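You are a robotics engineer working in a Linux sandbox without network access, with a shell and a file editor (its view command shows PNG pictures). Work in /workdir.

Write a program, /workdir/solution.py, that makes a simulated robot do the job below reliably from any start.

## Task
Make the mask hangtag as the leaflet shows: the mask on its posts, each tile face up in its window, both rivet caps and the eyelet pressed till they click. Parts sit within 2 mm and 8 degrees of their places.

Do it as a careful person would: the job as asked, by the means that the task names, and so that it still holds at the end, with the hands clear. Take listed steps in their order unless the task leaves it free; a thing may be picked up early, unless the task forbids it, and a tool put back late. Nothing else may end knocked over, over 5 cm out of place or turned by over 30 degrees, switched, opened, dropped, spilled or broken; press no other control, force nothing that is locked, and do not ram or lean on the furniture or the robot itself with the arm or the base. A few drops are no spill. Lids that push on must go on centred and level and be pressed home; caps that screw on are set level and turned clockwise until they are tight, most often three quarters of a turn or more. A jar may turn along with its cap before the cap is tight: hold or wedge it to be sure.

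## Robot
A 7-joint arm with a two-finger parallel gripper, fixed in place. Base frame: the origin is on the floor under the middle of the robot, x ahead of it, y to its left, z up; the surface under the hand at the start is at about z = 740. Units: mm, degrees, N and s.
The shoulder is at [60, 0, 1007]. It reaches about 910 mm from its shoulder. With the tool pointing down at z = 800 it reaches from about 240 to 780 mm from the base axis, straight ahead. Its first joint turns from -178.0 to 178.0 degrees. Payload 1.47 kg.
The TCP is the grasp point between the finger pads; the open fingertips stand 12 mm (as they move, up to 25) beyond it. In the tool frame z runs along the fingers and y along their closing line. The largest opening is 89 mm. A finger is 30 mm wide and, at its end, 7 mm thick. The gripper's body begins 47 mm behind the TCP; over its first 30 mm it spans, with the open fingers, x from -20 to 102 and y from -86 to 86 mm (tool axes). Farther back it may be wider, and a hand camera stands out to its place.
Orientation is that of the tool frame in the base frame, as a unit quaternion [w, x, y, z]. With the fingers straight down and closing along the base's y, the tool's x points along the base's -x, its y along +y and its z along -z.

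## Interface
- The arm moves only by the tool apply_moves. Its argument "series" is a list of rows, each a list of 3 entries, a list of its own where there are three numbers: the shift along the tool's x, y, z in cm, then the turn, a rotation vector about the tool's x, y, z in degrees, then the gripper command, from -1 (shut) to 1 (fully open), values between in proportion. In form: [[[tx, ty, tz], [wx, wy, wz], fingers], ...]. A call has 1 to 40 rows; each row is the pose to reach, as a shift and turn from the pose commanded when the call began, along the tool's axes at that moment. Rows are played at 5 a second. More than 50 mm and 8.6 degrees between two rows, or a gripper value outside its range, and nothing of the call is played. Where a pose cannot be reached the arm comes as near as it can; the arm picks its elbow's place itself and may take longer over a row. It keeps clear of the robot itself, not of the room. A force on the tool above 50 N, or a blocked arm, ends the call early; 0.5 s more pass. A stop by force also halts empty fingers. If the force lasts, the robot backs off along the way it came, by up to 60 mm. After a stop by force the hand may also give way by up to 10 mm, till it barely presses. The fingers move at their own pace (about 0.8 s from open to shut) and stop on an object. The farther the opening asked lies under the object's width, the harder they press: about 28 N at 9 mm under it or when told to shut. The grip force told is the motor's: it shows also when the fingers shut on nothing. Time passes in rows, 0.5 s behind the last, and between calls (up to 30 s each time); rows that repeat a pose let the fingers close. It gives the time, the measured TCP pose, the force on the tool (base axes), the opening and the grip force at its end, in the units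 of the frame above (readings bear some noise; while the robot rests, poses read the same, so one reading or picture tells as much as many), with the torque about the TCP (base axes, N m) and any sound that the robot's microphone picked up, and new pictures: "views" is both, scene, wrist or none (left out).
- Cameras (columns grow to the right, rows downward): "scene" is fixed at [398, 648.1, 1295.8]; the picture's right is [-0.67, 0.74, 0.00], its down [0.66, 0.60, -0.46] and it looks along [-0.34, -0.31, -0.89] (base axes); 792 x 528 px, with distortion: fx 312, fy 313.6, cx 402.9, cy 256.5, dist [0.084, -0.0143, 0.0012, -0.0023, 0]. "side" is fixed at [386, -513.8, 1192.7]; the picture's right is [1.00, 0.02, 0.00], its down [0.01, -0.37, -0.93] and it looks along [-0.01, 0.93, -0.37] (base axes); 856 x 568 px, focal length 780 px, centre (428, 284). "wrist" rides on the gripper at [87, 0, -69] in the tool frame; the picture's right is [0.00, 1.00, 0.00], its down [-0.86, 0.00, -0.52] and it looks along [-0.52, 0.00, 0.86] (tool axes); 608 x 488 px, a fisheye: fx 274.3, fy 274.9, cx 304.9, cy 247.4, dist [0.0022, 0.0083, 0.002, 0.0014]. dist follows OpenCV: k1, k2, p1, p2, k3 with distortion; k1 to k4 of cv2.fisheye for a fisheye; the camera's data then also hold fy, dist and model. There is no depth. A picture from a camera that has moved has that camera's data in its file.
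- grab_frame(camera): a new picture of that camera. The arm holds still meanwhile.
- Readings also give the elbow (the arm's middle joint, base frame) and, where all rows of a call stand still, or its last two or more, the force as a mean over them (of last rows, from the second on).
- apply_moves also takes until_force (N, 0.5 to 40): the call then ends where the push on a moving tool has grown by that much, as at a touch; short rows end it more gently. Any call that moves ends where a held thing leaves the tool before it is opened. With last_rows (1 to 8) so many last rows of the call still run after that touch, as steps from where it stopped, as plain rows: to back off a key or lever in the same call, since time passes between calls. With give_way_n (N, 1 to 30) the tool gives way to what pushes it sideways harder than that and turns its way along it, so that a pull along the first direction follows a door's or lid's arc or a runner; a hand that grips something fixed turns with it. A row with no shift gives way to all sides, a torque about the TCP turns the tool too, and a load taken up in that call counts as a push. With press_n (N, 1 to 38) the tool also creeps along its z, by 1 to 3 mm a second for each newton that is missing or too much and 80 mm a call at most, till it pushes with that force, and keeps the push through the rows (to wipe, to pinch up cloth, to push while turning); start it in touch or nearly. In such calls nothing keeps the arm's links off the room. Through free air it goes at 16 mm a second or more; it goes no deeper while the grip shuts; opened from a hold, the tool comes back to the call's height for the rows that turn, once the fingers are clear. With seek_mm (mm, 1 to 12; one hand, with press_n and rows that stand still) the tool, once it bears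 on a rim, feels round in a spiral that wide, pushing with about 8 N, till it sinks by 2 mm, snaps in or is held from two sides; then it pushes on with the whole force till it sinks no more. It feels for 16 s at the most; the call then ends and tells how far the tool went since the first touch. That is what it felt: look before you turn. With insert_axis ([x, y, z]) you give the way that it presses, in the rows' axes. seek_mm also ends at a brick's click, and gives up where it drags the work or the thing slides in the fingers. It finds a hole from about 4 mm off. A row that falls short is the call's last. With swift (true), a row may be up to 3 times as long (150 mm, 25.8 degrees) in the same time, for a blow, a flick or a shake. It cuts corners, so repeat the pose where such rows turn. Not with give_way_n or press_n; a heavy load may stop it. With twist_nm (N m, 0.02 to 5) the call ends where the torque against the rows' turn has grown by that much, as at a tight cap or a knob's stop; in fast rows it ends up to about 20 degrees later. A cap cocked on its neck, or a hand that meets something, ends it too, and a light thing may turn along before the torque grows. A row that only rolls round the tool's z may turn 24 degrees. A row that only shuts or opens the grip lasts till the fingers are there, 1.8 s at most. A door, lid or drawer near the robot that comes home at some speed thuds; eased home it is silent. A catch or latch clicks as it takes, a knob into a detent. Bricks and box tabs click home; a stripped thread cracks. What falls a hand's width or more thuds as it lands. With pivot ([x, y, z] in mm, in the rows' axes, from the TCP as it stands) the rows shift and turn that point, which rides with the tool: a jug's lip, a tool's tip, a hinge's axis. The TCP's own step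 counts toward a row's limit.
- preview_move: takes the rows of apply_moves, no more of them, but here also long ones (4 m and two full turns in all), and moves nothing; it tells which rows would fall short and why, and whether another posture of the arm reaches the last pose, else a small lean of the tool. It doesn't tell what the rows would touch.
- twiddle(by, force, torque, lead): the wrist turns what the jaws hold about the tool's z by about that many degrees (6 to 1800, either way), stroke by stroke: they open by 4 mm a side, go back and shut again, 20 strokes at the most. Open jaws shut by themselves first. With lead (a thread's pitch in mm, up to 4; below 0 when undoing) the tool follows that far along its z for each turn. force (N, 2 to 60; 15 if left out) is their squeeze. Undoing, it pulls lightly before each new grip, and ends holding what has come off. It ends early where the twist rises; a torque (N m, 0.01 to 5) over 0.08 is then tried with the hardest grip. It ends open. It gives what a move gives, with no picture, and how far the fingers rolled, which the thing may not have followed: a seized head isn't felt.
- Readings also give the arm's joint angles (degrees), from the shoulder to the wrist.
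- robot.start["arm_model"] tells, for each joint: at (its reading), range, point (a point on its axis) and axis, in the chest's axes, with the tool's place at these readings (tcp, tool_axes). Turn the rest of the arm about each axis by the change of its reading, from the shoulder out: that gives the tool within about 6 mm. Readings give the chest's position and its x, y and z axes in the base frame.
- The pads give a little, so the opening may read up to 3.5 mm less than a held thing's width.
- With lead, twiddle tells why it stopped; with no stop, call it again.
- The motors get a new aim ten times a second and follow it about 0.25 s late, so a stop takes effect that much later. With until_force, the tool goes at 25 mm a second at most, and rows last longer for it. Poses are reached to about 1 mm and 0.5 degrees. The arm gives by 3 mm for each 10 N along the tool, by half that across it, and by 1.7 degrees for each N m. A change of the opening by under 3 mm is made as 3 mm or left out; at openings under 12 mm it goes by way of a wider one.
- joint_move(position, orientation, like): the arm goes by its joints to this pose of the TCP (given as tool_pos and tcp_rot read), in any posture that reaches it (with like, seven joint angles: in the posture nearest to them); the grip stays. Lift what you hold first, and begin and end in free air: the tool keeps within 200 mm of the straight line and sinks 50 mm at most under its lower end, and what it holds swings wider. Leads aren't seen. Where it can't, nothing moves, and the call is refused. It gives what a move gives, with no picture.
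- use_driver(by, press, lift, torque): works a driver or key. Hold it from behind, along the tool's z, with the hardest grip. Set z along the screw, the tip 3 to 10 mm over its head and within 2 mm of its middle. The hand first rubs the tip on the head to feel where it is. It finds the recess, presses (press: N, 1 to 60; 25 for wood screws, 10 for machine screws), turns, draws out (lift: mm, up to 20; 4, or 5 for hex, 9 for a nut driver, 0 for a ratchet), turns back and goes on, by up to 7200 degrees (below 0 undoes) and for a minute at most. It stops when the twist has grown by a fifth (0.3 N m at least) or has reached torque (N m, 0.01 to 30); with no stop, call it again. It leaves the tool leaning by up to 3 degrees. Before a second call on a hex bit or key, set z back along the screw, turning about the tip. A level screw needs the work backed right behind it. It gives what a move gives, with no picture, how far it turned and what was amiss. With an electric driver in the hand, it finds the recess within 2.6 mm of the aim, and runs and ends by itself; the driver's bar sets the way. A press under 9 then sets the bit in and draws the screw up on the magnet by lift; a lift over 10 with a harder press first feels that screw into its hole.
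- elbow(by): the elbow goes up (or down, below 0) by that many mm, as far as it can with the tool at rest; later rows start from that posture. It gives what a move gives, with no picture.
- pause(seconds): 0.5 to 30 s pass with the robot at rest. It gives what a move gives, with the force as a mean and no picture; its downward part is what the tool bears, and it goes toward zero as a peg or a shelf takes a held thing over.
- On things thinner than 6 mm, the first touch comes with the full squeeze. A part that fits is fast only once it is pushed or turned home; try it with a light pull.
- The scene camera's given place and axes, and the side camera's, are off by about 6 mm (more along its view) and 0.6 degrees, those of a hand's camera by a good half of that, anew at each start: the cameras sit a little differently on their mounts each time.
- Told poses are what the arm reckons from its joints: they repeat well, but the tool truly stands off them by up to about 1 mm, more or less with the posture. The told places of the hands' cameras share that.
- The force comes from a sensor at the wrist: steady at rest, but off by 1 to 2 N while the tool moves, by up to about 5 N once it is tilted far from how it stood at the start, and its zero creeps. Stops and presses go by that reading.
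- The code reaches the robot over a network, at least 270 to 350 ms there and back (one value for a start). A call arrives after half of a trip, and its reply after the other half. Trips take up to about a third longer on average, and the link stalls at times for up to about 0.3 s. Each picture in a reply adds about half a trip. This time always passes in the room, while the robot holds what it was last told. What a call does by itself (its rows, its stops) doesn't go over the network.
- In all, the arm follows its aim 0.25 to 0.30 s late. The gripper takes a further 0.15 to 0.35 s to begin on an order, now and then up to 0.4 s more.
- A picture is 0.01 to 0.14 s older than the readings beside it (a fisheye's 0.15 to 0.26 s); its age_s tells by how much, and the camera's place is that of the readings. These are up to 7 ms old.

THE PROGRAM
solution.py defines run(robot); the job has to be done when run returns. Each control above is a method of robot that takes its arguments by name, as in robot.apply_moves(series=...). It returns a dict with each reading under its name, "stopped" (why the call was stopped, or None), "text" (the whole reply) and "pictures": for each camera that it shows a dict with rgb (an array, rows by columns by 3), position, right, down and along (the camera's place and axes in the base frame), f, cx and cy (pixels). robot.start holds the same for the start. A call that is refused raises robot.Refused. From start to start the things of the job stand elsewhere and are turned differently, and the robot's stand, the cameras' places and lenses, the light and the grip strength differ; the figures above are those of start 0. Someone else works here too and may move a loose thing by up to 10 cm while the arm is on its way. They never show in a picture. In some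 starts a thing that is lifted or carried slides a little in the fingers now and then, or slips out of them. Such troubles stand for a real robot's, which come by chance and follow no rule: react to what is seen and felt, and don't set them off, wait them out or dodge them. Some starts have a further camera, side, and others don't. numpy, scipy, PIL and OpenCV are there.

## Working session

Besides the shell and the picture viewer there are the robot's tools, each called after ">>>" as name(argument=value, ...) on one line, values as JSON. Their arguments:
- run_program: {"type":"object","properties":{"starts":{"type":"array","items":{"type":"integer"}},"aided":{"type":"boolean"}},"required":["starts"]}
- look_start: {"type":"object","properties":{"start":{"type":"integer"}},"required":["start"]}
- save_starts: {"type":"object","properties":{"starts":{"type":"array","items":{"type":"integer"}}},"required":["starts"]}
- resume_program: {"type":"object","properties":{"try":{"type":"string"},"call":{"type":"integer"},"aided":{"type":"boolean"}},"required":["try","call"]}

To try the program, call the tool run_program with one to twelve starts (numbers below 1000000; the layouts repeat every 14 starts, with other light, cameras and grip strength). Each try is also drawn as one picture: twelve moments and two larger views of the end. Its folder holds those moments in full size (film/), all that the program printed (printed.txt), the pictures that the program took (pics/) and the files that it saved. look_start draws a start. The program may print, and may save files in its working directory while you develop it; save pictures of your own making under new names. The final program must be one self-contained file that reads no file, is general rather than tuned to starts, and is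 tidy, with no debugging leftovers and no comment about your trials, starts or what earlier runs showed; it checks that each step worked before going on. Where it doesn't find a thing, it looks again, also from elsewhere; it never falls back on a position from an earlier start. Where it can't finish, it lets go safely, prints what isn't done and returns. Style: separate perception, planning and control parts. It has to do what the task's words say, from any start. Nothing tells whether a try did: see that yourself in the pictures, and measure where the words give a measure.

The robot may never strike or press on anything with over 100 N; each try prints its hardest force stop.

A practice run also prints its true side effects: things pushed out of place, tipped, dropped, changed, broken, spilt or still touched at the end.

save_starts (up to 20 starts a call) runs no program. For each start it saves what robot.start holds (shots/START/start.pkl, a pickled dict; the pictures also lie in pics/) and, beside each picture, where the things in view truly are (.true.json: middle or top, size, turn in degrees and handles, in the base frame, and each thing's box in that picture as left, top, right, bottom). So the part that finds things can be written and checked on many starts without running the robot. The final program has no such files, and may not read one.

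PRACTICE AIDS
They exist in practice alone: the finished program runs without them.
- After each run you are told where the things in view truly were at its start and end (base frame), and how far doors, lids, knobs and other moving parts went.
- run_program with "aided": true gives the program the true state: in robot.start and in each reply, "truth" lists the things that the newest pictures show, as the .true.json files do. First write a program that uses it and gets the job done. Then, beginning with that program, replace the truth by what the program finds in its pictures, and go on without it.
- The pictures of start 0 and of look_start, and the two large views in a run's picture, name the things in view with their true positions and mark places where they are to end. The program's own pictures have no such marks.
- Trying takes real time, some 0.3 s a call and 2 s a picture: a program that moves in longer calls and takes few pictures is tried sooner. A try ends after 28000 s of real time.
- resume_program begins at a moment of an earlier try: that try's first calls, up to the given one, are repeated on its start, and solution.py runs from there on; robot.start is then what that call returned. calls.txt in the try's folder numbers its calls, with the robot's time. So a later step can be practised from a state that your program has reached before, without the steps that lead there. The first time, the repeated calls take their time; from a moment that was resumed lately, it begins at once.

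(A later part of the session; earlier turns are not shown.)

```bash
cd /workdir; cat src/1_geometry.py; cat src/3_planning.py
```

```text
"""Assemble the mask hangtag in the order that its leaflet shows.

The file has five parts: geometry (the kit and the hand), perception (the wrist
camera), planning (grips and free places), control (the arm) and the job.
Units are mm, degrees and N.
"""
import copy
import itertools
import math
from dataclasses import dataclass, replace

import cv2
import numpy as np
from scipy.ndimage import gaussian_filter1d
from scipy.spatial.transform import Rotation

# =============================================================================
# Geometry
# =============================================================================

UP = np.array([0.0, 0.0, 1.0])


def wrap(angle, period=360.0):
    return (angle + period / 2) % period - period / 2


def unit(vectors):
    return vectors / (np.linalg.norm(vectors, axis=-1, keepdims=True) + 1e-12)


def direction(yaw):
    return np.array([math.cos(math.radians(yaw)), math.sin(math.radians(yaw)), 0.0])


def yaw_of(vector):
    return math.degrees(math.atan2(vector[1], vector[0]))


def turn(vector):
    return Rotation.from_rotvec(vector, degrees=True).as_matrix()


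def turn_vector(matrix):
    return Rotation.from_matrix(matrix).as_rotvec(degrees=True)


def lift(points, z=0.0):
    """Flat points as points in space."""
    return np.c_[points, np.full(len(points), z)]


@dataclass(frozen=True, eq=False)
class Pose:
    """A frame: its origin, and its axes as columns."""
    pos: np.ndarray
    axes: np.ndarray

    @staticmethod
    def flat(pos, yaw=0.0):
        return Pose(np.array(pos, float), turn(UP * yaw))

    def __matmul__(self, other):
        return Pose(self.place(other.pos), self.axes @ other.axes)

    def inverse(self):
        return Pose(-self.pos @ self.axes, self.axes.T)

    def place(self, points):
        return np.asarray(points, float) @ self.axes.T + self.pos

    def local(self, points):
        return (np.asarray(points, float) - self.pos) @ self.axes

    def nudged(self, change):
        """Shifted by change[:3] and turned about its origin by change[3:], in outer axes."""
        return Pose(self.pos + change[:3], turn(change[3:]) @ self.axes)

    def change_to(self, other):
        return np.r_[other.pos - self.pos, turn_vector(other.axes @ self.axes.T)]

    def shifted(self, shift):
        return Pose(self.pos + shift, self.axes)

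    @property
    def yaw(self):
        return math.degrees(math.atan2(self.axes[1, 0] - self.axes[0, 1],
                                       self.axes[0, 0] + self.axes[1, 1]))

    @property
    def tilt(self):
        return math.degrees(math.acos(np.clip(self.axes[2, 2], -1, 1)))


def ellipse(width, height, sides=32):
    angle = np.arange(sides) * 2 * math.pi / sides
    return np.c_[width / 2 * np.cos(angle), height / 2 * np.sin(angle)]


def rectangle(width, height):
    return np.array([[-1, -1], [1, -1], [1, 1], [-1, 1]]) * [width / 2, height / 2]


def arch(width, height):
    angle = np.linspace(0, math.pi, 15)
    bow = np.c_[np.cos(angle), np.sin(angle) - 1] * width / 2 + [0, height / 2]
    return np.vstack([rectangle(width, height)[:2], bow])


def blunt_triangle(side, cut):
    corners = np.array([direction(angle)[:2] for angle in (210, 330, 90)]) * side / math.sqrt(3)
    return np.array([corners[k] + (corners[(k + step) % 3] - corners[k]) * cut / side
                     for k in range(3) for step in (-1, 1)])


def bow(start, middle, end):
    """A parabola through three points."""
    return np.polynomial.polynomial.polyval(
        np.linspace(0, 1, 14), np.polynomial.polynomial.polyfit([0, 0.5, 1], [start, middle, end], 2)).T


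def closed(outline):
    return np.vstack([outline, outline[:1]])


def inside(outline, point, margin=0.0):
    return cv2.pointPolygonTest(outline.astype(np.float32), (float(point[0]), float(point[1])), True) > -margin


def apart(one, other):
    """The distance between two points, seen from above."""
    return math.hypot(one[0] - other[0], one[1] - other[1])


EDGE, DARK_LINE, LIGHT_LINE = range(3)


class Marks:
    """Points along drawn lines and edges. An edge has its dark side on the left."""

    def __init__(self, curves, z, spacing):
        points, tangents, kinds = [], [], []
        for kind, curve in curves:
            for start, end in zip(curve[:-1], curve[1:]):
                count = max(1, int(np.linalg.norm(end - start) / spacing) - 1)
                for share in (np.arange(count) + 1) / (count + 1):
                    points.append(start + (end - start) * share)
                    tangents.append(unit(end - start))
                    kinds.append(kind)
        self.points, self.tangents, self.kinds = lift(points, z), lift(tangents), np.array(kinds)


@dataclass(frozen=True, eq=False)
class Part:
    """A kind of part. Its frame lies in the middle of its underside."""
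    name: str
    outline: np.ndarray
    height: float
    period: float           # the turn after which it looks the same; 0 if it is round
    tint: tuple             # its colour against the table's, see tints()
    grips: tuple            # the hand's headings, in the part's frame, at which the pads hold it squarely
    tip: float              # how far the fingertips stay above its underside when it is to be fitted
    lines: tuple = ()       # what is drawn on its face
    rings: tuple = ()       # (radius, z) along the profile of a turned part

    @property
    def radius(self):
        return float(np.linalg.norm(self.outline, axis=1).max())

    @property
    def hull(self):
        """Points that span its shape."""
        if self.rings:
            return np.vstack([lift(ellipse(2 * radius, 2 * radius, 48), z) for radius, z in self.rings])
        return np.vstack([lift(self.outline), lift(self.outline, self.height)])

    @property
    def middle(self):
        return UP * self.height / 2

    @property
    def turns(self):
        """The turns that leave it the same."""
        return np.arange(0.0, 360.0, self.period or 15.0)

    def span(self, grip):
        """The point midway between the pads in a grip, and the width there."""
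        across = direction(grip + 90)
        extent = self.outline @ across[:2]
        return across * (extent.max() + extent.min()) / 2, float(np.ptp(extent))


def tile(name, outline, period, tint, grips):
    return Part(name, outline, 11.0, period, tint, grips, 5.5,
                tuple((DARK_LINE, closed(outline * scale)) for scale in (0.76, 0.42)))


ROUND = tile("round tile", ellipse(20.8, 20.8), 0, (0.61, 0.08), (0,))
SQUARE = tile("square tile", rectangle(19, 19), 90, (0.18, 0.67), (0,))
OVAL = tile("oval tile", ellipse(26.7, 16.8), 180, (-0.05, -0.10), (0, 90))
OBLONG = tile("oblong tile", rectangle(26.1, 13.95), 180, (-0.45, -0.37), (90, 0))
ARCH = tile("arched tile", arch(24, 17.9), 360, (-0.25, 0.40), (90, 270, 0, 180))
TRIANGLE = tile("triangular tile", blunt_triangle(29.2, 4.1), 120, (0.37, 0.49), (0, 60))
TILES = (ROUND, SQUARE, OVAL, OBLONG, ARCH, TRIANGLE)
TILE_TAPER = 1.0        # how much narrower a tile is at its underside

MASK_HALF_LINES = (
    ((0, 36.7), (6.6, 33.5), (12.4, 26.8), (15.9, 18.3), (17.8, 9.3), (18, 1.1), (18, -7.6),
     (16.4, -16.3), (13.8, -23.6), (8.6, -31.4), (0, -37)),
    ((18.4, 0.6), (21.4, 1.1), (24.1, -2.9), (24.2, -9.5), (21.4, -15.4), (16.8, -16.9)),
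    ((0, -1.3), (5.9, 5.7), (13.5, 5.9), (17.5, 0.3)),
    ((13.4, 6), (11.5, 16.6), (7.8, 28.4)),
    ((0, 8.9), (6.1, 14.8), (12.1, 14.8)),
    ((5.9, 15), (6.3, 27.2)),
    ((0.2, 24.8), (6.3, 27.2)),
    ((0.4, 17), (6.3, 22.2)),
    ((12.1, 16.9), (16.2, 18.9)),
    ((12.9, 10.9), (17.6, 11.7)),
    ((13.9, 2.3), (9.1, -2.2), (1.5, -3.3), (2.2, -15.1), (4.4, -19.1), (0, -21.2)),
    ((13.5, 0), (12.9, -16.3), (6.2, -31.7)),
    ((0, -25.15), (6.5, -26), (0, -29.5)),
)
MASK_HALF_OUTLINE = np.array([
    (0, -39), (9.5, -32.5), (15, -24), (17.5, -18), (22.5, -16), (25.5, -10), (25.5, -3), (22.5, 2.3),
    (19, 2.5), (19, 9.5), (17, 19), (13.3, 27.5), (7.2, 34.7), (0, 38.7)])
MASK = Part("mask", np.vstack([MASK_HALF_OUTLINE, MASK_HALF_OUTLINE[-2:0:-1] * [-1, 1]]), 4.0, 360,
            (-0.03, -0.13), (90, 270), -1.0,
            tuple((LIGHT_LINE, np.array(line) * [side, 1]) for line in MASK_HALF_LINES for side in (1, -1)))
CAP = Part("rivet cap", ellipse(12.2, 12.2), 10.0, 0, (0.15, 0.62), (0,), 2.0,
           rings=((6.1, 0.4), (6.1, 5.9), (4.55, 8.3), (2.5, 9.6)))
EYELET = Part("eyelet", ellipse(20, 20), 9.4, 0, (0.38, 0.30), (0,), 5.4,
              ((EDGE, closed(ellipse(7.0, 7.0, 20))),), ((9.8, 5.8), (9.8, 9.0), (4.6, 0.0)))
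EYELET_SHANK = replace(EYELET, rings=((4.6, 0.0), (4.6, 5.8)))
KINDS = (MASK,) + TILES + (EYELET, CAP)

# The tag's frame lies in the middle of its face, with y toward the eyelet's hole.
TAG_OVER_TABLE, JIG_OVER_TABLE, REST_OVER_TABLE = 14.8, 9.0, 14.0
TAG_OUTLINE = np.array([(-1, -1), (1, -1), (1, 1), (1, 1), (-1, 1), (-1, 1)]) * [54.85, 104.85] + np.array(
    [(0, 0), (0, 0), (0, -14.5), (-14.5, 0), (14.5, 0), (0, -14.5)])
JIG_OUTLINE = rectangle(146, 246)
FENCES = (((12, 80), (-62, 30)), ((12, 30), (61.5, 70)), ((12, 30), (61.5, -70)),     # sizes and middles
          ((41, 12), (-4.5, 112)), ((41, 12), (-4.5, -112)))
REST_OUTLINE = rectangle(95, 115)
WORK_PLACE = rectangle(1000, 500)
WINDOWS = {part: np.array([35.0, 56.0 - 28 * row]) for row, part in enumerate(TILES)}
POSTS = (np.array([-20.05, -13.03]), np.array([-20.05, -74.55]))
POST_HEIGHT, WINDOW_DEPTH, SHANK_LENGTH = 10.5, 3.5, 4.7
MASK_PLACE = np.array([-20.05, -41.75])
EYELET_HOLE = np.array([0.0, 89.0])
TAG_STROKES = (
    np.array([(29.9, 88.3), (30.1, 99.3)]), np.array([(30.6, 88.5), (47, 94.6)]),
    np.array([(30.5, 87.9), (48.6, 77.8)]), np.array([(30.7, 88.3), (19.4, 75.8)]),
    np.array([(30.5, 88.85), (15.5, 83.7)]),
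    bow((-30, 44.4), (-44.7, 18.2), (-50, -10.3))[3:], bow((-29.8, 44.2), (-36.2, 21.3), (-40, -2.4))[3:],
    bow((-28, 43.8), (-26.1, 24), (-24.9, 3.1))[3:], bow((-50, -39.2), (-50.2, -71), (-39.55, -98.5)))
TAG_DIAMONDS = [ellipse(8.1, 8.1, 4) + (x, top - 11 * row)
                for x, top, rows in ((-47.05, 87.95, 5), (-37.05, 82.95, 4), (-27, 88, 3), (-17, 83, 3))
                for row in range(rows)]
TAG_CUTOUTS = [part.outline * (1 + 0.7 / np.ptp(part.outline, axis=0)) + WINDOWS[part] for part in TILES] + [
    ellipse(10.4, 10.4, 16) + EYELET_HOLE]
TAG_MARKS = Marks([(EDGE, closed(shape)) for shape in TAG_CUTOUTS + TAG_DIAMONDS]
                  + [(DARK_LINE, stroke) for stroke in TAG_STROKES], 0.0, 1.8)
FACE_MARKS = {part: Marks(part.lines, part.height, 1.2) for part in KINDS if part.lines}
BACK_MARKS = {part: Marks([(EDGE, closed(ellipse(bore, bore, 28))[::-1])], 0.0, 1.2)
              for part, bore in ((CAP, 5.2), (EYELET, 6.8))}


@dataclass(frozen=True, eq=False)
class Step:
    """A part, its seat in the tag's frame, and how far above that seat it meets the rim or post."""
    name: str
    part: Part
    seat: Pose
    entry: float

    @property
    def clicks(self):
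        return self.part in (CAP, EYELET)


STEPS = (
    [Step("mask", MASK, Pose.flat((*MASK_PLACE, 0)), POST_HEIGHT)]
    + [Step(f"{which} rivet cap", CAP, Pose.flat((*post, MASK.height)), POST_HEIGHT - MASK.height)
       for which, post in zip(("upper", "lower"), POSTS)]
    + [Step(part.name, part, Pose.flat((*WINDOWS[part], -WINDOW_DEPTH)), WINDOW_DEPTH)
       for part in (ROUND, OVAL, SQUARE, TRIANGLE, ARCH, OBLONG)]
    + [Step("eyelet", EYELET, Pose.flat((*EYELET_HOLE, -SHANK_LENGTH)), SHANK_LENGTH)])

FINGER_WIDTH, FINGER_THICKNESS = 30.0, 7.0
FULL_OPENING = 88.8


def tip_reach(opening):
    """How far the fingertips stand beyond the TCP."""
    return float(np.interp(opening, (0, 12, 20, 30, 40, 50, 60, 70, FULL_OPENING),
                           (24.2, 25.1, 25.2, 24.8, 24.1, 22.8, 21.0, 18.8, 12.1)))


def hand_boxes(opening):
    """Boxes round the fingers' links, the gripper's body and the wrist, as (least, greatest) in the tool frame."""
    return np.array([((left, -half, rear), (right, half, front)) for left, right, half, rear, front in (
        (-20, 20, opening / 2 + 24, -47, -1), (-20, 20, opening / 2 + 60, -47, -17),
        (-20, 102, 86, -77, -47), (-50, 110, 60, -300, -77))])


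def hand_axes(heading, pitch=0.0):
    """Fingers down, the camera looking along heading; pitch swings the fingertips that way."""
    return turn(UP * heading) @ np.diag([-1.0, 1.0, -1.0]) @ turn([0.0, -pitch, 0.0])


SHOULDER = np.array([60.0, 0.0, 1007.0])
WRIST_BEHIND_TCP, WRIST_OFFSET, ARM_STRETCH = 246.7, 76.0, 637.0


def bearing_of(point):
    return yaw_of(point - SHOULDER)


@dataclass(frozen=True, eq=False)
class Stance:
    """A pose of the hand. Its heading counts whole turns, as the wrist cannot turn for ever."""
    pos: np.ndarray
    heading: float
    pitch: float = 0.0

    @staticmethod
    def at(pos, heading, pitch=0.0):
        """The stance with this heading that lies within the wrist's range."""
        middle = bearing_of(pos) - 180
        return Stance(np.array(pos, float), middle + wrap(heading - middle), pitch)

    @property
    def pose(self):
        return Pose(self.pos, hand_axes(self.heading, self.pitch))

    @property
    def roll(self):
        """The angle of the arm's last joint, with the elbow up."""
        return bearing_of(self.pos) - 180 - self.heading

    def raised(self, height):
        return replace(self, pos=self.pos + UP * height)

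    def not_under(self, z):
        return self.raised(max(0.0, z - self.pos[2]))


# =============================================================================
# Planning
# =============================================================================

CRUISE = 66.0           # the TCP's height over the table at which a held part clears everything
RELEASE = 6.0           # how much wider than a part the fingers open to let go of it
LEAFLET_FOOT, LEAFLET_LEAN = 125.0, 0.5     # the leaflet stands behind the jig and leans back

# Ways to turn a fallen part, the easiest first: the pitch to take it, the pitch to set it down, Grasp.aside.
TURNOVERS = ((0, 0, 0), (0, 0, -10), (0, 0, 10), (0, -25, -8), (0, -45, -10), (0, -60, -10),
             (16, -62, -5), (27, -62, 1), (30, -62, 9))


@dataclass(frozen=True, eq=False)
class Grasp:
    """How a part is held: the hand's heading in the part's frame, its pitch and its fingertips' height."""
    part: Part
    grip: float
    pitch: float
    tip: float
    aside: float                # how far ahead of the part the middle of the fingertips stands
    spare: float = RELEASE      # how much wider than the part the fingers stand before they close

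    @staticmethod
    def low(part, grip, pitch, tip):
        """The grasp in which a pitched hand has the part near its fingertips' lower corner."""
        return Grasp(part, grip, pitch, tip, np.sign(pitch) * np.interp(abs(pitch), (10, 20), (7, 10)))

    @property
    def width(self):
        return self.part.span(self.grip)[1]

    @property
    def opening(self):
< truncated lines 382-412 >
...l):
        """The stance that brings the part to a level pose."""
        heading = goal.yaw - (Stance(goal.pos, 0.0, self.pitch).pose @ self.pose).yaw
        return Stance.at(goal.pos - hand_axes(heading, self.pitch) @ self.pose.pos, heading, self.pitch)


@dataclass(frozen=True, eq=False)
class Flanks:
    """Two opposite sides of a fallen part, and the upright block that the part fills."""
    block: Part
    frame: Pose         # the block's, with x along the heading of a hand that closes on these sides
    sides: tuple        # the corners of each side
    lean: float         # how far the part's face is tipped toward that heading
    skew: float         # the sine of the angle by which the sides are off upright


def cheapest(options):
    return min(options, key=lambda option: option[0], default=(math.inf, None))


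def strain(bench, stance, opening):
    """How awkward a stance is; infinite if the arm cannot take it or the hand would meet the leaflet."""
    pose = stance.pose
    along = pose.axes[:, 2]
    flange = stance.pos - along * WRIST_BEHIND_TCP - SHOULDER
    stretch = np.linalg.norm(flange - WRIST_OFFSET * unit(flange - along * (flange @ along)))
    knuckle = 60 + 0.3 * opening
    body = pose.place([(x, side * y, z) for side in (-1, 1)
                       for x, y, z in ((102, 30, -47), (20, knuckle, -47), (-20, knuckle, -47), (0, 50, -250))])
    foot = max(LEAFLET_FOOT, bench.tag.local(stance.pos + along * 25)[1] + 30)
    overlap = (bench.tag.local(body)[:, 1] - foot - LEAFLET_LEAN * (body[:, 2] - bench.table)).max()
    lean = abs(stance.pitch)
    if abs(stance.roll) > 150 - lean or not 170 + 9 * min(lean, 26) < stretch < ARM_STRETCH or overlap > 10:
        return math.inf
    return (max(0.0, abs(stance.roll) - 80) / 35) ** 2 + lean / 5 + max(0.0, overlap + 15) / 5


def finger_gap(grasp, pose, obstacles):
    """The least room that the fingers have beside them."""
    obstacles = obstacles[obstacles[:, 2] > pose.pos[2] + grasp.tip + 0.5]
    x, y, _ = np.abs(Pose.flat(grasp.tips(pose), pose.yaw + grasp.grip).local(obstacles)).T
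    inner, outer = grasp.width / 2, grasp.opening / 2 + FINGER_THICKNESS
    gaps = np.hypot(np.maximum(x - FINGER_WIDTH / 2 - abs(grasp.pitch) / 5, 0),
                    np.maximum(np.maximum(inner - y, y - outer), 0))
    return float(gaps.min(initial=50.0))


def has_room(stance, opening, obstacles):
    """Whether the hand behind the fingers keeps off the obstacles."""
    points = stance.pose.local(obstacles)
    return not any(((points > least - 4) & (points < greatest + 4)).all(axis=1).any()
                   for least, greatest in hand_boxes(opening))


def hold_cost(bench, grasp, pose, obstacles):
    cost = strain(bench, grasp.stance(pose), grasp.opening)
    if cost == math.inf:
        return cost
    gap = finger_gap(grasp, pose, obstacles)
    return cost + max(0.0, 5 - gap) ** 2 / 4 if gap > 1 else math.inf


def near_to(obstacles, pose):
    return obstacles[np.linalg.norm(obstacles[:, :2] - pose.pos[:2], axis=1) < 70]


def best_pick(bench, grasp, pose, obstacles):
    """The best of the grasps that are alike by the part's symmetry, with its cost."""
    tip = max(grasp.tip, bench.floor(pose.pos) - 0.3 - pose.pos[2])
    options = [(extra, replace(grasp, grip=grasp.grip + turned, spare=spare, tip=tip))
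               for turned in grasp.part.turns for spare, extra in ((14, 0), (9, 1), (5.5, 3))]
    return cheapest((extra + hold_cost(bench, option, pose, obstacles), option) for extra, option in options)


def seatings(bench, step):
    """The grasps in which a step's part can be fitted, each with its cost and the hand's heading at the seat."""
    part, seat = step.part, bench.seat(step)
    obstacles = near_to(bench.obstacles(jig=False), seat)
    for rank, grip in enumerate(part.grips):
        for pitch in (0, -6, 6, -10, 10) if part.rings else (0,):
            grasp = Grasp.low(part, grip, pitch, part.tip)
            cost, heading = cheapest((hold_cost(bench, replace(grasp, grip=grip + turned), seat, obstacles),
                                      seat.yaw + grip + turned) for turned in part.turns)
            if cost < math.inf:
                yield cost + (4 if part is OVAL else 0.3) * rank, grasp, heading


def plan_fitting(bench, step, pose, ways, obstacles):
    """The best carry straight from a pose to the step's seat, with its cost."""
    options = []
    for seat_cost, way, heading in ways:
        cost, grasp = best_pick(bench, way, pose, obstacles)
        if cost < math.inf:
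            goal = Pose.flat(bench.seat(step).pos, heading - grasp.grip)
            options.append((cost + seat_cost, Carry(cost + seat_cost, grasp, goal, True)))
    return cheapest(options)


def free_spots(bench, part, near):
    """Bare places on the table with room for the fingers all round, the nearest first."""
    obstacles = bench.obstacles()[::3, :2]
    spots = [bench.tag.place((x, y, -TAG_OVER_TABLE)) for x in range(-300, 301, 20) for y in range(-150, 41, 20)]
    for spot in sorted(spots, key=lambda spot: apart(spot, near)):
        if (360 < apart(spot, SHOULDER) < 660 and np.linalg.norm(obstacles - spot[:2], axis=1).min() > part.radius + 30
                and bench.is_bare(spot, part.radius + 20)):
            yield spot


def plan_shift(bench, step, sighting, ways, obstacles):
    """The best carry to a place and turn on the table from which the part is easier to fit, with its cost."""
    part, options = step.part, []
    picks = [best_pick(bench, Grasp.low(part, grip, pitch, tip), sighting.pose, obstacles) for grip in part.grips
             for pitch in (0, -8, 8, -14, 14, -20, -26, -32)
             for tip in ((min(part.tip, 4.0), max(part.tip, part.height - 3.5)) if not pitch else (min(part.tip, 1.5),))]
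    picks = sorted((pick for pick in picks if pick[0] < math.inf), key=lambda pick: pick[0])[:4]
    for spot in itertools.islice(free_spots(bench, part, sighting.pose.pos), 0, 9, 4):
        for yaw in range(0, 360, 20):
            goal = Pose.flat(spot, yaw)
            cost, grasp = cheapest((cost + strain(bench, grasp.stance(goal), grasp.opening), grasp)
                                   for cost, grasp in picks)
            if cost < math.inf:
                cost += min(20.0, plan_fitting(bench, step, goal, ways, obstacles[:0])[0]) + 6
                options.append((cost, Carry(cost, grasp, goal, False)))
        if options:
            break
    return cheapest(options)


def plan_carry(bench, step, sighting):
    """The next carry for a step's part, or None if it cannot be taken where it lies."""
    ways = list(seatings(bench, step))
    obstacles = near_to(bench.obstacles(), sighting.pose)
    direct = plan_fitting(bench, step, sighting.pose, ways, obstacles)
    if direct[0] < 8 or not ways:
        return direct[1]
    return cheapest([direct, plan_shift(bench, step, sighting, ways, obstacles)])[1]


def flanks_of(sighting):
    """The pairs of a part's sides that stand about upright, each for both headings of the hand."""
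    pose = sighting.pose
    part = EYELET_SHANK if sighting.part is EYELET and pose.tilt > 150 else sighting.part
    corners = pose.place(part.hull)
    for grip in {(grip + turned) % 180 for grip in part.grips + (0, 90) for turned in part.turns}:
        across = pose.axes @ direction(grip + 90)
        extent = corners @ across
        sides = (corners[extent > extent.max() - 0.15], corners[extent < extent.min() + 0.15])
        x, y, _ = (sides[0].mean(axis=0) + sides[1].mean(axis=0)) / 2
        for turned in (-90, 90) if abs(across[2]) < 0.6 else ():
            frame = Pose.flat((x, y, corners[:, 2].min()), yaw_of(across) + turned)
            block = replace(part, outline=frame.local(corners)[:, :2], height=np.ptp(corners[:, 2]), period=360)
            ahead, _, up = pose.axes[:, 2] @ frame.axes
            yield Flanks(block, frame, sides, yaw_of((up, ahead)), abs(across[2]))


def pad_depths(grasp, flanks):
    """How far the pads reach over each of the two sides."""
    pads = Pose(grasp.tips(flanks.frame), grasp.stance(flanks.frame).pose.axes)
    return [np.minimum(FINGER_WIDTH / 2 - np.abs(x), -z).max() for x, _, z in (pads.local(side).T
                                                                               for side in flanks.sides)]


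def flank_pick(bench, flanks, pitch, aside, obstacles):
    """The lowest grasp on a part's flanks for which the hand has room, with its cost.

    One that reaches only the higher side is a last resort: it pushes the part off what it leans on.
    """
    near = near_to(obstacles, flanks.frame)
    for tip in np.arange(0.3, flanks.block.height, 1.0):
        cost, grasp = best_pick(bench, Grasp(flanks.block, 0, pitch, tip, aside), flanks.frame, near)
        depths = pad_depths(grasp, flanks)
        if max(depths) < 1.5:
            break
        if cost < math.inf and has_room(grasp.stance(flanks.frame), grasp.opening, obstacles):
            return cost + 10 * flanks.skew + 4 * np.clip(4 - min(depths), 0, 4) ** 2, grasp
    return math.inf, None


def tilt_cost(part, tilt):
    """What is left to do for a part let go at this tilt: it drops face up, or on its side, or on its face."""
    return tilt / 10 + 25 * np.searchsorted((15, 95) if part is EYELET else (40, 105), tilt)


def landing(bench, held, grasp, pitch, spots, obstacles):
    """A stance of this pitch that sets a part, given by its corners in the tool frame, down on one of the spots."""
    tips = [(side * FINGER_WIDTH / 2, 0, tip_reach(grasp.width)) for side in (-1, 1)]
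    for spot, roll in itertools.product(spots, (-75, 75)):
        heading = bearing_of(spot) - 180 - roll
        hand = Pose(np.zeros(3), hand_axes(heading, pitch))
        foot = np.r_[hand.place(held.mean(axis=0))[:2], hand.place(np.vstack([held, tips]))[:, 2].min()]
        stance = Stance.at(spot - foot, heading, pitch)
        if strain(bench, stance, grasp.width) < math.inf and has_room(stance, grasp.width + 12, obstacles):
            return stance
    return None


def plan_turnover(bench, sighting):
    """A carry to bare table that turns a fallen part's face upward, as (grasp, its frame, landing), or None."""
    part, obstacles, options = sighting.part, bench.obstacles(), []
    for flanks in flanks_of(sighting):
        for rank, (take, put, aside) in enumerate(TURNOVERS):
            cost, grasp = flank_pick(bench, flanks, take, aside, obstacles)
            if grasp:
                cost += rank / 2 + tilt_cost(part, abs(wrap(flanks.lean + take - put)))
                options.append((cost, grasp, flanks.frame, put))
    spots = list(itertools.islice(free_spots(bench, part, sighting.pose.pos), 0, 120, 2))
    for cost, grasp, frame, put in sorted(options, key=lambda option: option[0]):
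        held = grasp.stance(frame).pose.local(sighting.pose.place(part.hull))
        stance = landing(bench, held, grasp, put, spots, obstacles)
        if stance:
            say('turnover cost %.1f tilt %.0f take %d put %d aside %d tip %.1f width %.1f spare %.1f rolls %d %d' % (cost, sighting.pose.tilt, grasp.pitch, put, grasp.aside, grasp.tip, grasp.width, grasp.spare, grasp.stance(frame).roll, stance.roll), frame.pos, stance.pos)  #DBG
            return grasp, frame, stance
    return None


def plan_set_down(bench, hold):
    """The stance that puts a held part aside: where it came from, unless that was on the jig."""
    if inside(JIG_OUTLINE, bench.tag.local(hold.origin.pos), hold.part.radius):
        for spot in free_spots(bench, hold.part, hold.origin.pos):
            stances = [hold.stance(Pose.flat(spot, yaw)) for yaw in range(0, 360, 20)]
            cost, stance = cheapest((strain(bench, stance, 2 * hold.part.radius), stance) for stance in stances)
            if cost < math.inf:
                return stance
    return hold.stance(hold.origin)


def pressing_stance(bench, step):
    """The stance in which the shut fingertips rest on a seated part."""
    top = bench.seat(step).pos + UP * step.part.height
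    stances = [Stance.at(top - hand_axes(heading, pitch) @ (np.sign(pitch) * 11, 0, tip_reach(0)), heading, pitch)
               for heading in range(0, 360, 15) for pitch in (0, -6, 6, -10, 10)]
    return min(stances, key=lambda stance: strain(bench, stance, 0.0))


def in_the_open(bench, stance, z):
    """The nearest stance at the height z in which the hand can turn, clear of the leaflet and within reach."""
    pos = np.r_[stance.pos[:2], z] - bench.tag.axes[:, 1] * max(0.0, bench.tag.local(stance.pos)[1] - 45)
    return Stance(pos - direction(bearing_of(pos)) * max(0.0, apart(pos, SHOULDER) - 680),
                  stance.heading, stance.pitch if -35 < stance.pitch < 15 else 0.0)


def route(bench, start, goal):
    """The stances of a way that goes up, turns in the open, and comes down."""
    z = max(bench.table + CRUISE, min(start.pos[2], goal.pos[2]))
    over = [stance.not_under(z) for stance in (start, goal)]
    if apart(start.pos, goal.pos) < 25 and abs(start.heading - goal.heading) < 20:
        return [over[0], over[1], goal]
    return [over[0]] + [in_the_open(bench, stance, stance.pos[2]) for stance in over] + [over[1], goal]


def lookout(bench, spot, heading, height=120.0):
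    """A stance from which the camera sees a spot well."""
    stance = Stance.at(spot + direction(heading) * 47, heading)
    stance = in_the_open(bench, stance, bench.table + height)
    return replace(stance, heading=stance.heading + stance.roll - np.clip(stance.roll, -135, 135))


def inspection_stances(bench, step):
    """Stances that look at a seat from several sides."""
    return [lookout(bench, bench.seat(step).pos, bench.tag.yaw + side, 90.0) for side in (-90, -150, -30)]


def survey_stances(bench):
    """Stances that look over the table round the jig."""
    spots = [(-90, 40), (-270, 40), (-270, -130), (-90, -130), (90, -130), (270, -130), (270, 40), (90, 40)]
    return [lookout(bench, bench.tag.place((x, y, 0)), bench.tag.yaw - 90) for x, y in spots]


def study_stances(bench, spot, roll):
    """Stances that look at a spot from all round, the first on the side to which the wrist is rolled."""
    return [in_the_open(bench, Stance.at(spot, bearing_of(spot) - 180 - side * math.copysign(1, roll)),
                        bench.table + 76) for side in (135, 45, -45, -135)]


def search_stances(bench, near):
    """Stances for finding a lost part: round its last place, then over the whole table from other sides."""
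    around = [lookout(bench, near, bearing_of(near) + side) for side in (-180, -70, -290)]
    spots = sorted((bench.tag.place((x, y, 0)) for x in range(-380, 381, 190) for y in (120, -30, -180)),
                   key=lambda spot: apart(spot, near))
    return (around + sorted(survey_stances(bench), key=lambda stance: apart(stance.pos, near))
            + [lookout(bench, spot, bearing_of(spot) + side) for side in (-60, -300) for spot in spots])
```

```bash
cd /workdir; sed -n 30,75p src/3_planning.py; cat src/4_control.py
```

```text
    @property
    def width(self):
        return self.part.span(self.grip)[1]

    @property
    def opening(self):
        return min(FULL_OPENING, self.width + self.spare)

    def tips(self, pose):
        """The middle of the fingertips."""
        return (pose.place(self.part.span(self.grip)[0]) + direction(pose.yaw + self.grip) * self.aside
                + UP * (self.tip + FINGER_WIDTH / 2 * abs(math.sin(math.radians(self.pitch)))))

    def stance(self, pose):
        heading = pose.yaw + self.grip
        return Stance.at(self.tips(pose) - hand_axes(heading, self.pitch)[:, 2] * tip_reach(self.width),
                         heading, self.pitch)


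@dataclass(frozen=True, eq=False)
class Carry:
    """A planned grasp and the pose to which it brings the part: its seat, or a better place on the table."""
    cost: float
    grasp: Grasp
    goal: Pose
    to_seat: bool


@dataclass(frozen=True, eq=False)
class Hold:
    """A part between the fingers: its pose in the hand, the pitch that keeps it level, and where it came from."""
    part: Part
    pose: Pose
    pitch: float
    origin: Pose

    def stance(self, goal):
        """The stance that brings the part to a level pose."""
        heading = goal.yaw - (Stance(goal.pos, 0.0, self.pitch).pose @ self.pose).yaw
        return Stance.at(goal.pos - hand_axes(heading, self.pitch) @ self.pose.pos, heading, self.pitch)


@dataclass(frozen=True, eq=False)
class Flanks:
    """Two opposite sides of a fallen part, and the upright block that the part fills."""


# =============================================================================
# Control
# =============================================================================

ARM_GIVE = 0.52         # mm by which the hand stays behind the robot's aim for each N that it presses


class Mishap(Exception):
    """Something went otherwise than planned, and can be tried again."""


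class Arm:
    """Moves the hand through stances.

    Rows count from the pose that the robot aims at, which it does not tell. That aim is reckoned from
    the rows, and drawn toward the measured pose whenever the hand comes to rest in free air.
    """

    def __init__(self, robot):
        self.robot, self.reply = robot, robot.start
        self.mount_error = Pose.flat((0, 0, 0))
        self.opening = FULL_OPENING
        self.load = 0.0         # the width of the part that the fingers hold
        self.clicks = 0
        self._take_stock(bearing_of(self.pose.pos) - 180 - self.reply["joint angles"][6])

    @property
    def pose(self):
        w, *xyz = self.reply["tcp_rot"]
        return Pose(np.array(self.reply["tool_pos"], float), Rotation.from_quat([*xyz, w]).as_matrix())

    @property
    def width(self):
        return float(self.reply["width"])

    @property
    def twisted(self):
        return abs(self.reply["joint angles"][2]) > 20

    def view(self):
        if "wrist" not in self.reply["pictures"]:
            self._play([self.stance], views="wrist")
        return View(self.reply["pictures"]["wrist"], self.pose, self.width, self.mount_error)

    def _take_stock(self, near_heading):
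        """Go on from the measured pose."""
        self.aim, self.rests = self.pose, 0
        heading = yaw_of(self.aim.axes[:, 1]) - 90
        pitch = math.degrees(math.asin(self.aim.axes[:, 2] @ direction(heading)))
        self.stance = Stance(self.aim.pos, near_heading + wrap(heading - near_heading), pitch)

    @staticmethod
    def _between(start, goal, step):
        """Evenly spaced stances after start, up to goal."""
        count = max(1, math.ceil(max(np.linalg.norm(goal.pos - start.pos) / step,
                                     math.hypot(goal.heading - start.heading, goal.pitch - start.pitch) / 7.5)))
        return [Stance(start.pos + (goal.pos - start.pos) * share,
                       start.heading + (goal.heading - start.heading) * share,
                       start.pitch + (goal.pitch - start.pitch) * share) for share in np.arange(1, count + 1) / count]

    def _call(self, poses, views="none", **options):
        """Send one series of rows; tell whether it was stopped early."""
        rows = [[(self.aim.local(pose.pos) / 10).tolist(), turn_vector(self.aim.axes.T @ pose.axes).tolist(),
                 2 * self.opening / FULL_OPENING - 1] for pose in poses]
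        self.reply = self.robot.apply_moves(series=rows, views=views, **options)
        self.clicks += sum(line.count("snap") + line.count("click") for line in self.reply["text"].split("\n")
                           if line.startswith("heard"))
        return bool(self.reply["stopped"])

    def _check_load(self):
        if self.load and self.width < self.load - 4:
            self.load = self.width if self.width > 6 else 0.0
            raise Mishap("it slipped")

    def _play(self, stances, **options):
        """Go through closely spaced stances in one call; tell whether a touch that was asked for ended it."""
        start, goal = self.stance, stances[-1]
        stopped = self._call([stance.pose for stance in stances], **options)
        touched = stopped and "until_force" in options and "as much as was asked" in self.reply["stopped"]
        amiss = (stopped and not touched) or "out of reach" in self.reply["text"]
        self.stance, self.aim = goal, goal.pose
        if amiss:
            self._take_stock((start.heading + goal.heading) / 2)
        elif touched:
            way = unit(goal.pos - start.pos)
            self.stance = replace(goal, pos=start.pos + way * (way @ (self.pose.pos - start.pos)))
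            self.aim = self.stance.pose
        elif np.linalg.norm(self.reply["wrist_force"]) < 2.5 or goal.pos[2] > start.pos[2] + 5:
            self.rests += 1
            self.aim = self.aim.nudged(self.aim.change_to(self.pose) / min(self.rests, 8))
        self._check_load()
        if amiss:
            raise Mishap(self.reply["stopped"] or "a pose was out of reach")
        return touched

    def move(self, *stances, step=42.0, look=False):
        """Go through these stances in straight lines, halting briefly at each."""
        rows = [self.stance]
        for stance in stances:
            if np.abs(rows[-1].pose.change_to(stance.pose)).max() > 0.05:
                upright = apart(stance.pos, rows[-1].pos) < 5
                rows += self._between(rows[-1], stance, min(step, 20.0) if upright else step) + [stance]
        rows = rows[1:] + rows[-1:]
        while len(rows) > 40 or np.ptp([row.heading for row in rows] + [self.stance.heading]) > 160:
            self._play(rows[:20])
            rows = rows[20:]
        self._play(rows, views="wrist" if look else "none")

    def touch(self, stance, force):
        """Go straight toward a stance until something pushes back; tell whether it did."""
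        step = max(2.0, np.linalg.norm(stance.pos - self.stance.pos) / 38)
        return self._play(self._between(self.stance, stance, step) + [stance], until_force=force)

    def press(self, force, seek=None):
        """Push straight down and ease off again. With seek, first feel round for a hole within that many mm."""
        options = {"seek_mm": seek} if seek else {}
        stopped = self._call([self.aim] * (2 if seek else 8), press_n=force,
                             insert_axis=(-self.aim.axes[2]).tolist(), **options)
        self._take_stock(self.stance.heading)
        self._check_load()
        if not stopped:
            self.aim = self.aim.shifted(-UP * ARM_GIVE * max(0.0, self.reply["wrist_force"][2] - 1.5))
            self._play([self.stance] * 2)
            self.rests = 0

    def set_fingers(self, opening):
        self.load, self.opening = 0.0, opening
        self._play([self.stance] * 5)

    def grip(self, width, slack):
        """Shut the fingers on a part of this width, give or take slack."""
        self.set_fingers(0.0)
        if abs(self.width - width) > slack:
            raise Mishap(f"the fingers closed to {self.width:.0f} mm, not to {width:.0f} mm")
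        self.load = self.width

    def untwist(self):
        """Bring the elbow back on top, with the hand where it is."""
        x, y, z, w = Rotation.from_matrix(self.stance.pose.axes).as_quat()
        like = [bearing_of(self.stance.pos), 15, 0, 120, 0, 45, self.stance.roll]
        try:
            self.reply = self.robot.joint_move(position=self.stance.pos.tolist(), orientation=[w, x, y, z], like=like)
        except self.robot.Refused:
            return
        self.aim = self.stance.pose
        if self.reply["stopped"]:
            self._take_stock(self.stance.heading)
            raise Mishap(self.reply["stopped"])
```

```bash
cd /workdir; cat src/5_job.py
```

```text
# =============================================================================
# The job
# =============================================================================

TABLE_HEIGHT = 740.0        # roughly; a touch on the tag tells it exactly
ATTEMPTS = 16               # carries for one step, those that only move the part aside included


class Stuck(Exception):
    """The work cannot go on."""


def sight_tag(arm):
    """Rough poses of the tag, seen from afar: first from where the hand is, then looking round."""
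    for bearing in (None, 45, 0, -45, 90):
        if bearing is not None:
            arm.move(Stance.at(SHOULDER + direction(bearing) * 400, bearing - 90), look=True)
        pose = spot_tag(arm.view(), TABLE_HEIGHT + TAG_OVER_TABLE)
        if pose is not None:
            yield pose


def circle_tag(arm, rough):
    """Up to three close pictures of the tag from different sides, each with the pose that it shows."""
    looks = []
    for roll in np.array([130, 65, 0, -65, -130]) * (1 if arm.stance.roll > 0 else -1):
        heading = bearing_of(rough.pos) - 180 - roll
        arm.move(Stance.at(rough.pos + direction(heading) * 30 + UP * 90, heading), look=True)
        view = arm.view()
        pose = measure_tag(view, rough, rough=True)
        if pose is not None:
            looks.append((view, pose))
        if len(looks) == 3:
            break
    return looks


def set_up(arm):
    """Find the tag, calibrate the wrist camera on it and feel its height."""
    for rough in sight_tag(arm):
        looks = circle_tag(arm, rough)
        if len(looks) < 3:
            continue
        views, seen = zip(*looks)
        mount, tag = calibrate(views, seen)
        arm.opening = 20.0
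        over = Stance.at(tag.place((0, 30, tip_reach(arm.opening) + 20)), tag.yaw - 90)
        arm.move(over.raised(40), over)
        if not arm.touch(over.raised(-40), 2.5):
            raise Stuck("the fingertips did not meet the tag where it was seen")
        rise = UP * (arm.pose.pos[2] - tip_reach(arm.opening) - tag.pos[2])
        arm.mount_error = mount.shifted(views[0].told.axes.T @ rise)
        say('tag', tag.pos + rise, 'mount', arm.mount_error.pos)  #DBG
        arm.robot.log[0]['cal'] = (arm.mount_error.pos, arm.mount_error.axes, tag.pos + rise, tag.yaw)  #DBG
        return Bench(tag.shifted(rise), [View(old.picture, old.tool, old.opening, arm.mount_error) for old in views])
    raise Stuck("the tag was not found")


class Assembly:
    """Carries out the leaflet's steps."""

    def __init__(self, arm, bench):
        self.arm, self.bench = arm, bench
        self.hold = None
        self.last_place = bench.tag.pos     # where the part in work was last seen or held

    def travel(self, goal, opening=None):
        """Go to a stance, with the fingers opening on the way if asked, and take a picture there."""
        arm, bench = self.arm, self.bench
        if opening is not None:
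            if arm.stance.pos[2] < bench.table + CRUISE - 1:
                arm.move(arm.stance.not_under(bench.table + CRUISE))
            arm.opening = opening
            if arm.twisted:
                arm.move(in_the_open(bench, arm.stance, bench.table + 120))
                arm.untwist()
        arm.move(*route(bench, arm.stance, goal), step=22.0 if arm.load else 42.0, look=True)
        return arm.view()

    def survey(self, but=None):
        """Look over the table until the whole kit has been seen."""
        for stance in survey_stances(self.bench):
            self.bench.observe(self.travel(stance, FULL_OPENING), but)
            if not any(self.bench.misses(part) for part in KINDS):
                break
        for seen in self.bench.loose: say(seen.part.name, seen.pose.pos, round(seen.pose.yaw), '%.2f' % seen.score)  #DBG

    def search(self, part):
        """Look for a part that is not where it was, and study how it lies; None if it is not found."""
        bench, tried = self.bench, []
        for stance in search_stances(bench, self.last_place):
            view = self.travel(stance, FULL_OPENING)
            say('search', stance.pos)  #DBG
            bench.observe(view, but=part)
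            for point in bench.suspects(view, part):
                if all(apart(point, earlier) > 10 for earlier in tried):
                    tried.append(point)
                    views = [self.travel(side) for side in study_stances(bench, point, self.arm.stance.roll)]
                    sighting = bench.identify(views, part, point)
                    true_study(self.arm, part, sighting)  #DBG
                    if sighting:
                        bench.note(sighting)
                        return sighting
        return None

    def find(self, part):
        """The part that is next to be taken. A lost one goes first, as it may lie in the way."""
        sighting = self.search(part) if self.bench.misses(part) else None
        sighting = sighting or self.bench.nearest(part, self.bench.tag)
        if sighting is None:
            raise Stuck(f"the {part.name} was not found")
        self.last_place = sighting.pose.pos
        self.bench.forget(sighting)
        return sighting

    def take(self, grasp, pose, slack):
        """Come down on a part from above and grip it."""
        arm, stance = self.arm, grasp.stance(pose)
        arm.move(stance.raised(45), stance.raised(grasp.part.height + 4 - grasp.tip))
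        if arm.touch(stance, 4.0):
            say('touched at', arm.pose.pos - stance.pos)  #DBG
            if arm.pose.pos[2] > stance.pos[2] + 2:
                raise Mishap("the fingers came down on something")
            arm.move(arm.stance.raised(1.5))
        arm.grip(grasp.width, slack)
        before, square = arm.pose.inverse() @ pose, stance.pose.inverse() @ pose
        centred = np.array([before.pos[0], square.pos[1], before.pos[2]])
        self.hold = Hold(grasp.part, Pose(centred, square.axes), grasp.pitch, pose)

    def pick(self, grasp, earlier):
        """Take a part that lies face up, after a close look at it."""
        bench = self.bench
        view = self.travel(grasp.stance(earlier.pose).raised(45), grasp.opening)
        bench.observe(view, but=grasp.part)
        sighting = recognise(view, grasp.part, earlier.pose, 8, 10) or earlier
        if sighting is earlier and not earlier.studied:
            raise Mishap("it no longer lies where it was seen")
        grasp = replace(grasp, tip=grasp.tip + earlier.pose.pos[2] - sighting.pose.pos[2])
        if finger_gap(grasp, sighting.pose, near_to(bench.obstacles(), sighting.pose)) < 0.5:
            bench.note(sighting)
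            raise Mishap("something lies in the fingers' way")
        self.take(grasp, sighting.pose, 2.5)

    def release(self, spare):
        self.hold = None
        self.arm.set_fingers(min(FULL_OPENING, self.arm.width + spare))
        self.arm.move(self.arm.stance.raised(16))

    def lay_down(self, stance):
        """Set the held part down in a stance."""
        self.travel(stance.raised(22))
        self.arm.touch(stance.raised(-4), 3.0)
        self.last_place = (self.arm.pose @ self.hold.pose).pos
        self.release(12.0)

    def turn_over(self, sighting):
        """Bring a part that has fallen or is hemmed in to bare table, with its face turned further up."""
        plan = plan_turnover(self.bench, sighting)
        if plan is None:
            self.survey(but=sighting.part)
            raise Mishap("there is no way to take it where it lies")
        grasp, frame, put = plan
        self.travel(grasp.stance(frame).raised(45), grasp.opening)
        self.take(grasp, frame, 6.0)
        self.lay_down(put)

    def insert(self, step, goal):
        """Bring the held part down into its seat, feeling for it if it meets the rim."""
        arm, bench, part = self.arm, self.bench, step.part
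        in_tag = bench.tag.inverse() @ goal
        view = self.travel(self.hold.stance(goal).raised(step.entry + 9))
        for spiral in (3, 5):
            bench.update_tag(view, [(arm.pose @ self.hold.pose).place(part.hull)])
            true_held(arm, self.hold)  #DBG
            pose = measure_held(view, part, arm.pose @ self.hold.pose)
            if pose is None:
                raise Mishap("it has shifted in the fingers")
            self.hold = replace(self.hold, pose=arm.pose.inverse() @ pose)
            seated = self.hold.stance(bench.tag @ in_tag)
            arm.move(seated.raised(step.entry + 2.5), step=4.0)
            arm.touch(seated.raised(-2), 3.0)
            say('touch', arm.pose.pos - seated.pos)  #DBG
            if arm.pose.pos[2] - seated.pos[2] > 0.45 * step.entry:
                arm.press(6.0, seek=spiral)
                say('seek', arm.pose.pos - seated.pos)  #DBG
            if arm.pose.pos[2] - seated.pos[2] < 0.55 * step.entry:
                return
            arm.move(arm.stance.raised(8), seated.raised(step.entry + 9), look=True)
            view = arm.view()
        raise Mishap("it does not go into its seat")

    def press_home(self, step):
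        """Push on a cap or the eyelet with the shut fingertips; tell whether it clicked."""
        arm, clicks = self.arm, self.arm.clicks
        stance = pressing_stance(self.bench, step)
        self.travel(stance.raised(14), 0.0)
        if arm.touch(stance.raised(-2), 3.0):
            say('top touch', arm.pose.pos - stance.pos)  #DBG
            for force in (28.0, 37.0):
                if arm.clicks == clicks:
                    arm.press(force)
                    say('top press', force, arm.pose.pos - stance.pos, arm.clicks - clicks)  #DBG
        arm.move(arm.stance.raised(14))
        return arm.clicks > clicks

    def inspect(self, step):
        """Look whether a step's part is in its seat, from further sides if it does not seem so."""
        bench, seat = self.bench, self.bench.seat(step)
        stances = inspection_stances(bench, step)
        if apart(self.arm.stance.pos, seat.pos) < 25:
            stances.insert(0, self.arm.stance.not_under(bench.table + 85))
        for stance in stances:
            view = self.travel(stance, 60.0)
            bench.update_tag(view, [seat.place(step.part.hull)])
            if bench.is_seated(view, step):
                return True
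            bench.observe(view, but=step.part)
        return False

    def fit(self, step, goal):
        """Put the held part into its seat."""
        clicks = self.arm.clicks
        self.insert(step, goal)
        if step.clicks and self.arm.clicks == clicks:
            self.arm.press(15.0)
            say('grip press', self.arm.pose.pos, self.arm.clicks - clicks)  #DBG
        self.release(RELEASE)
        self.last_place = goal.pos

    def advance(self, step):
        """Make one carry for a step: to the part's seat if that can be done, else to a better place."""
        sighting = self.find(step.part)
        carry = plan_carry(self.bench, step, sighting) if sighting.pose.tilt < 1 else None
        if carry is None:
            self.turn_over(sighting)
            return
        grasp = carry.grasp; say('plan', 'seat' if carry.to_seat else 'shift', 'cost %.1f grip %d pitch %d tip %.1f spare %.1f rolls %d %d' % (carry.cost, grasp.grip, grasp.pitch, grasp.tip, grasp.spare, grasp.stance(sighting.pose).roll, grasp.stance(carry.goal).roll), sighting.pose.pos, carry.goal.pos)  #DBG
        self.pick(carry.grasp, sighting)
        if carry.to_seat:
            self.fit(step, carry.goal)
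        else:
            self.lay_down(self.hold.stance(carry.goal))
            self.bench.note(Sighting(step.part, carry.goal, 0.0))

    def free_hand(self):
        """Put down or let go of whatever is between the fingers."""
        if self.hold and self.arm.load:
            self.lay_down(plan_set_down(self.bench, self.hold))
        elif self.arm.opening == 0:
            if self.hold:
                self.last_place = self.arm.pose.pos
            self.release(8.0)

    def is_done(self, step, clicked):
        """Whether a step is done; a part that is found in its seat is pressed home if it still has to be."""
        if step.clicks and clicked:
            return True
        if apart(self.last_place, self.bench.seat(step).pos) > 25 or not self.inspect(step):
            return False
        return not step.clicks or self.press_home(step)

    def carry_out(self, step):
        say('=====', step.name); self.arm.robot.tag = step.name  #DBG
        clicks = self.arm.clicks
        for attempt in range(ATTEMPTS + 1):
            try:
                self.free_hand()
                if attempt and self.is_done(step, self.arm.clicks > clicks):
                    self.bench.finish(step)
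                    return
                if attempt < ATTEMPTS:
                    self.advance(step)
            except Mishap as mishap:
                print(f"{step.name}: {mishap}")
        raise Stuck(f"the {step.name} could not be fitted")

    def review(self):
        """Look at the whole tag again, and reopen the steps whose parts have left their seats."""
        say('===== review')  #DBG
        bench = self.bench
        view = self.travel(lookout(bench, bench.tag.pos, bench.tag.yaw - 90, 105.0), FULL_OPENING)
        bench.update_tag(view)
        for step in STEPS:
            if not step.clicks and not bench.is_seated(view, step) and not self.inspect(step):
                print(f"{step.name}: it has left its seat")
                bench.done.remove(step)
                self.last_place = bench.seat(step).pos

    def assemble(self):
        self.survey()
        for _ in range(3):
            for step in STEPS:
                if step not in self.bench.done:
                    self.carry_out(step)
            self.review()
            if len(self.bench.done) == len(STEPS):
                return

    def withdraw(self):
        """Put down what is held and lift the open hand clear of the work."""
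        try:
            self.free_hand()
        except Mishap:
            self.arm.touch(self.arm.stance.raised(self.bench.table + 20 - self.arm.stance.pos[2]), 3.0)
            self.release(8.0)
        self.travel(in_the_open(self.bench, self.arm.stance, self.bench.table + 170), FULL_OPENING)


def run(robot):
    arm, work = Arm(robot), None
    troubles = (Stuck, Mishap, robot.Refused)
    try:
        work = Assembly(arm, set_up(arm))
        work.assemble()
    except troubles as trouble:
        print(f"Stopped: {trouble}")
    try:
        if work:
            work.withdraw()
        else:
            arm.move(arm.stance.not_under(TABLE_HEIGHT + 170))
    except troubles as trouble:
        print(f"The hand could not be drawn clear: {trouble}")
    undone = [step.name for step in STEPS if not work or step not in work.bench.done]
    print("Not done: " + ", ".join(undone) if undone else "The hangtag is complete.")
```

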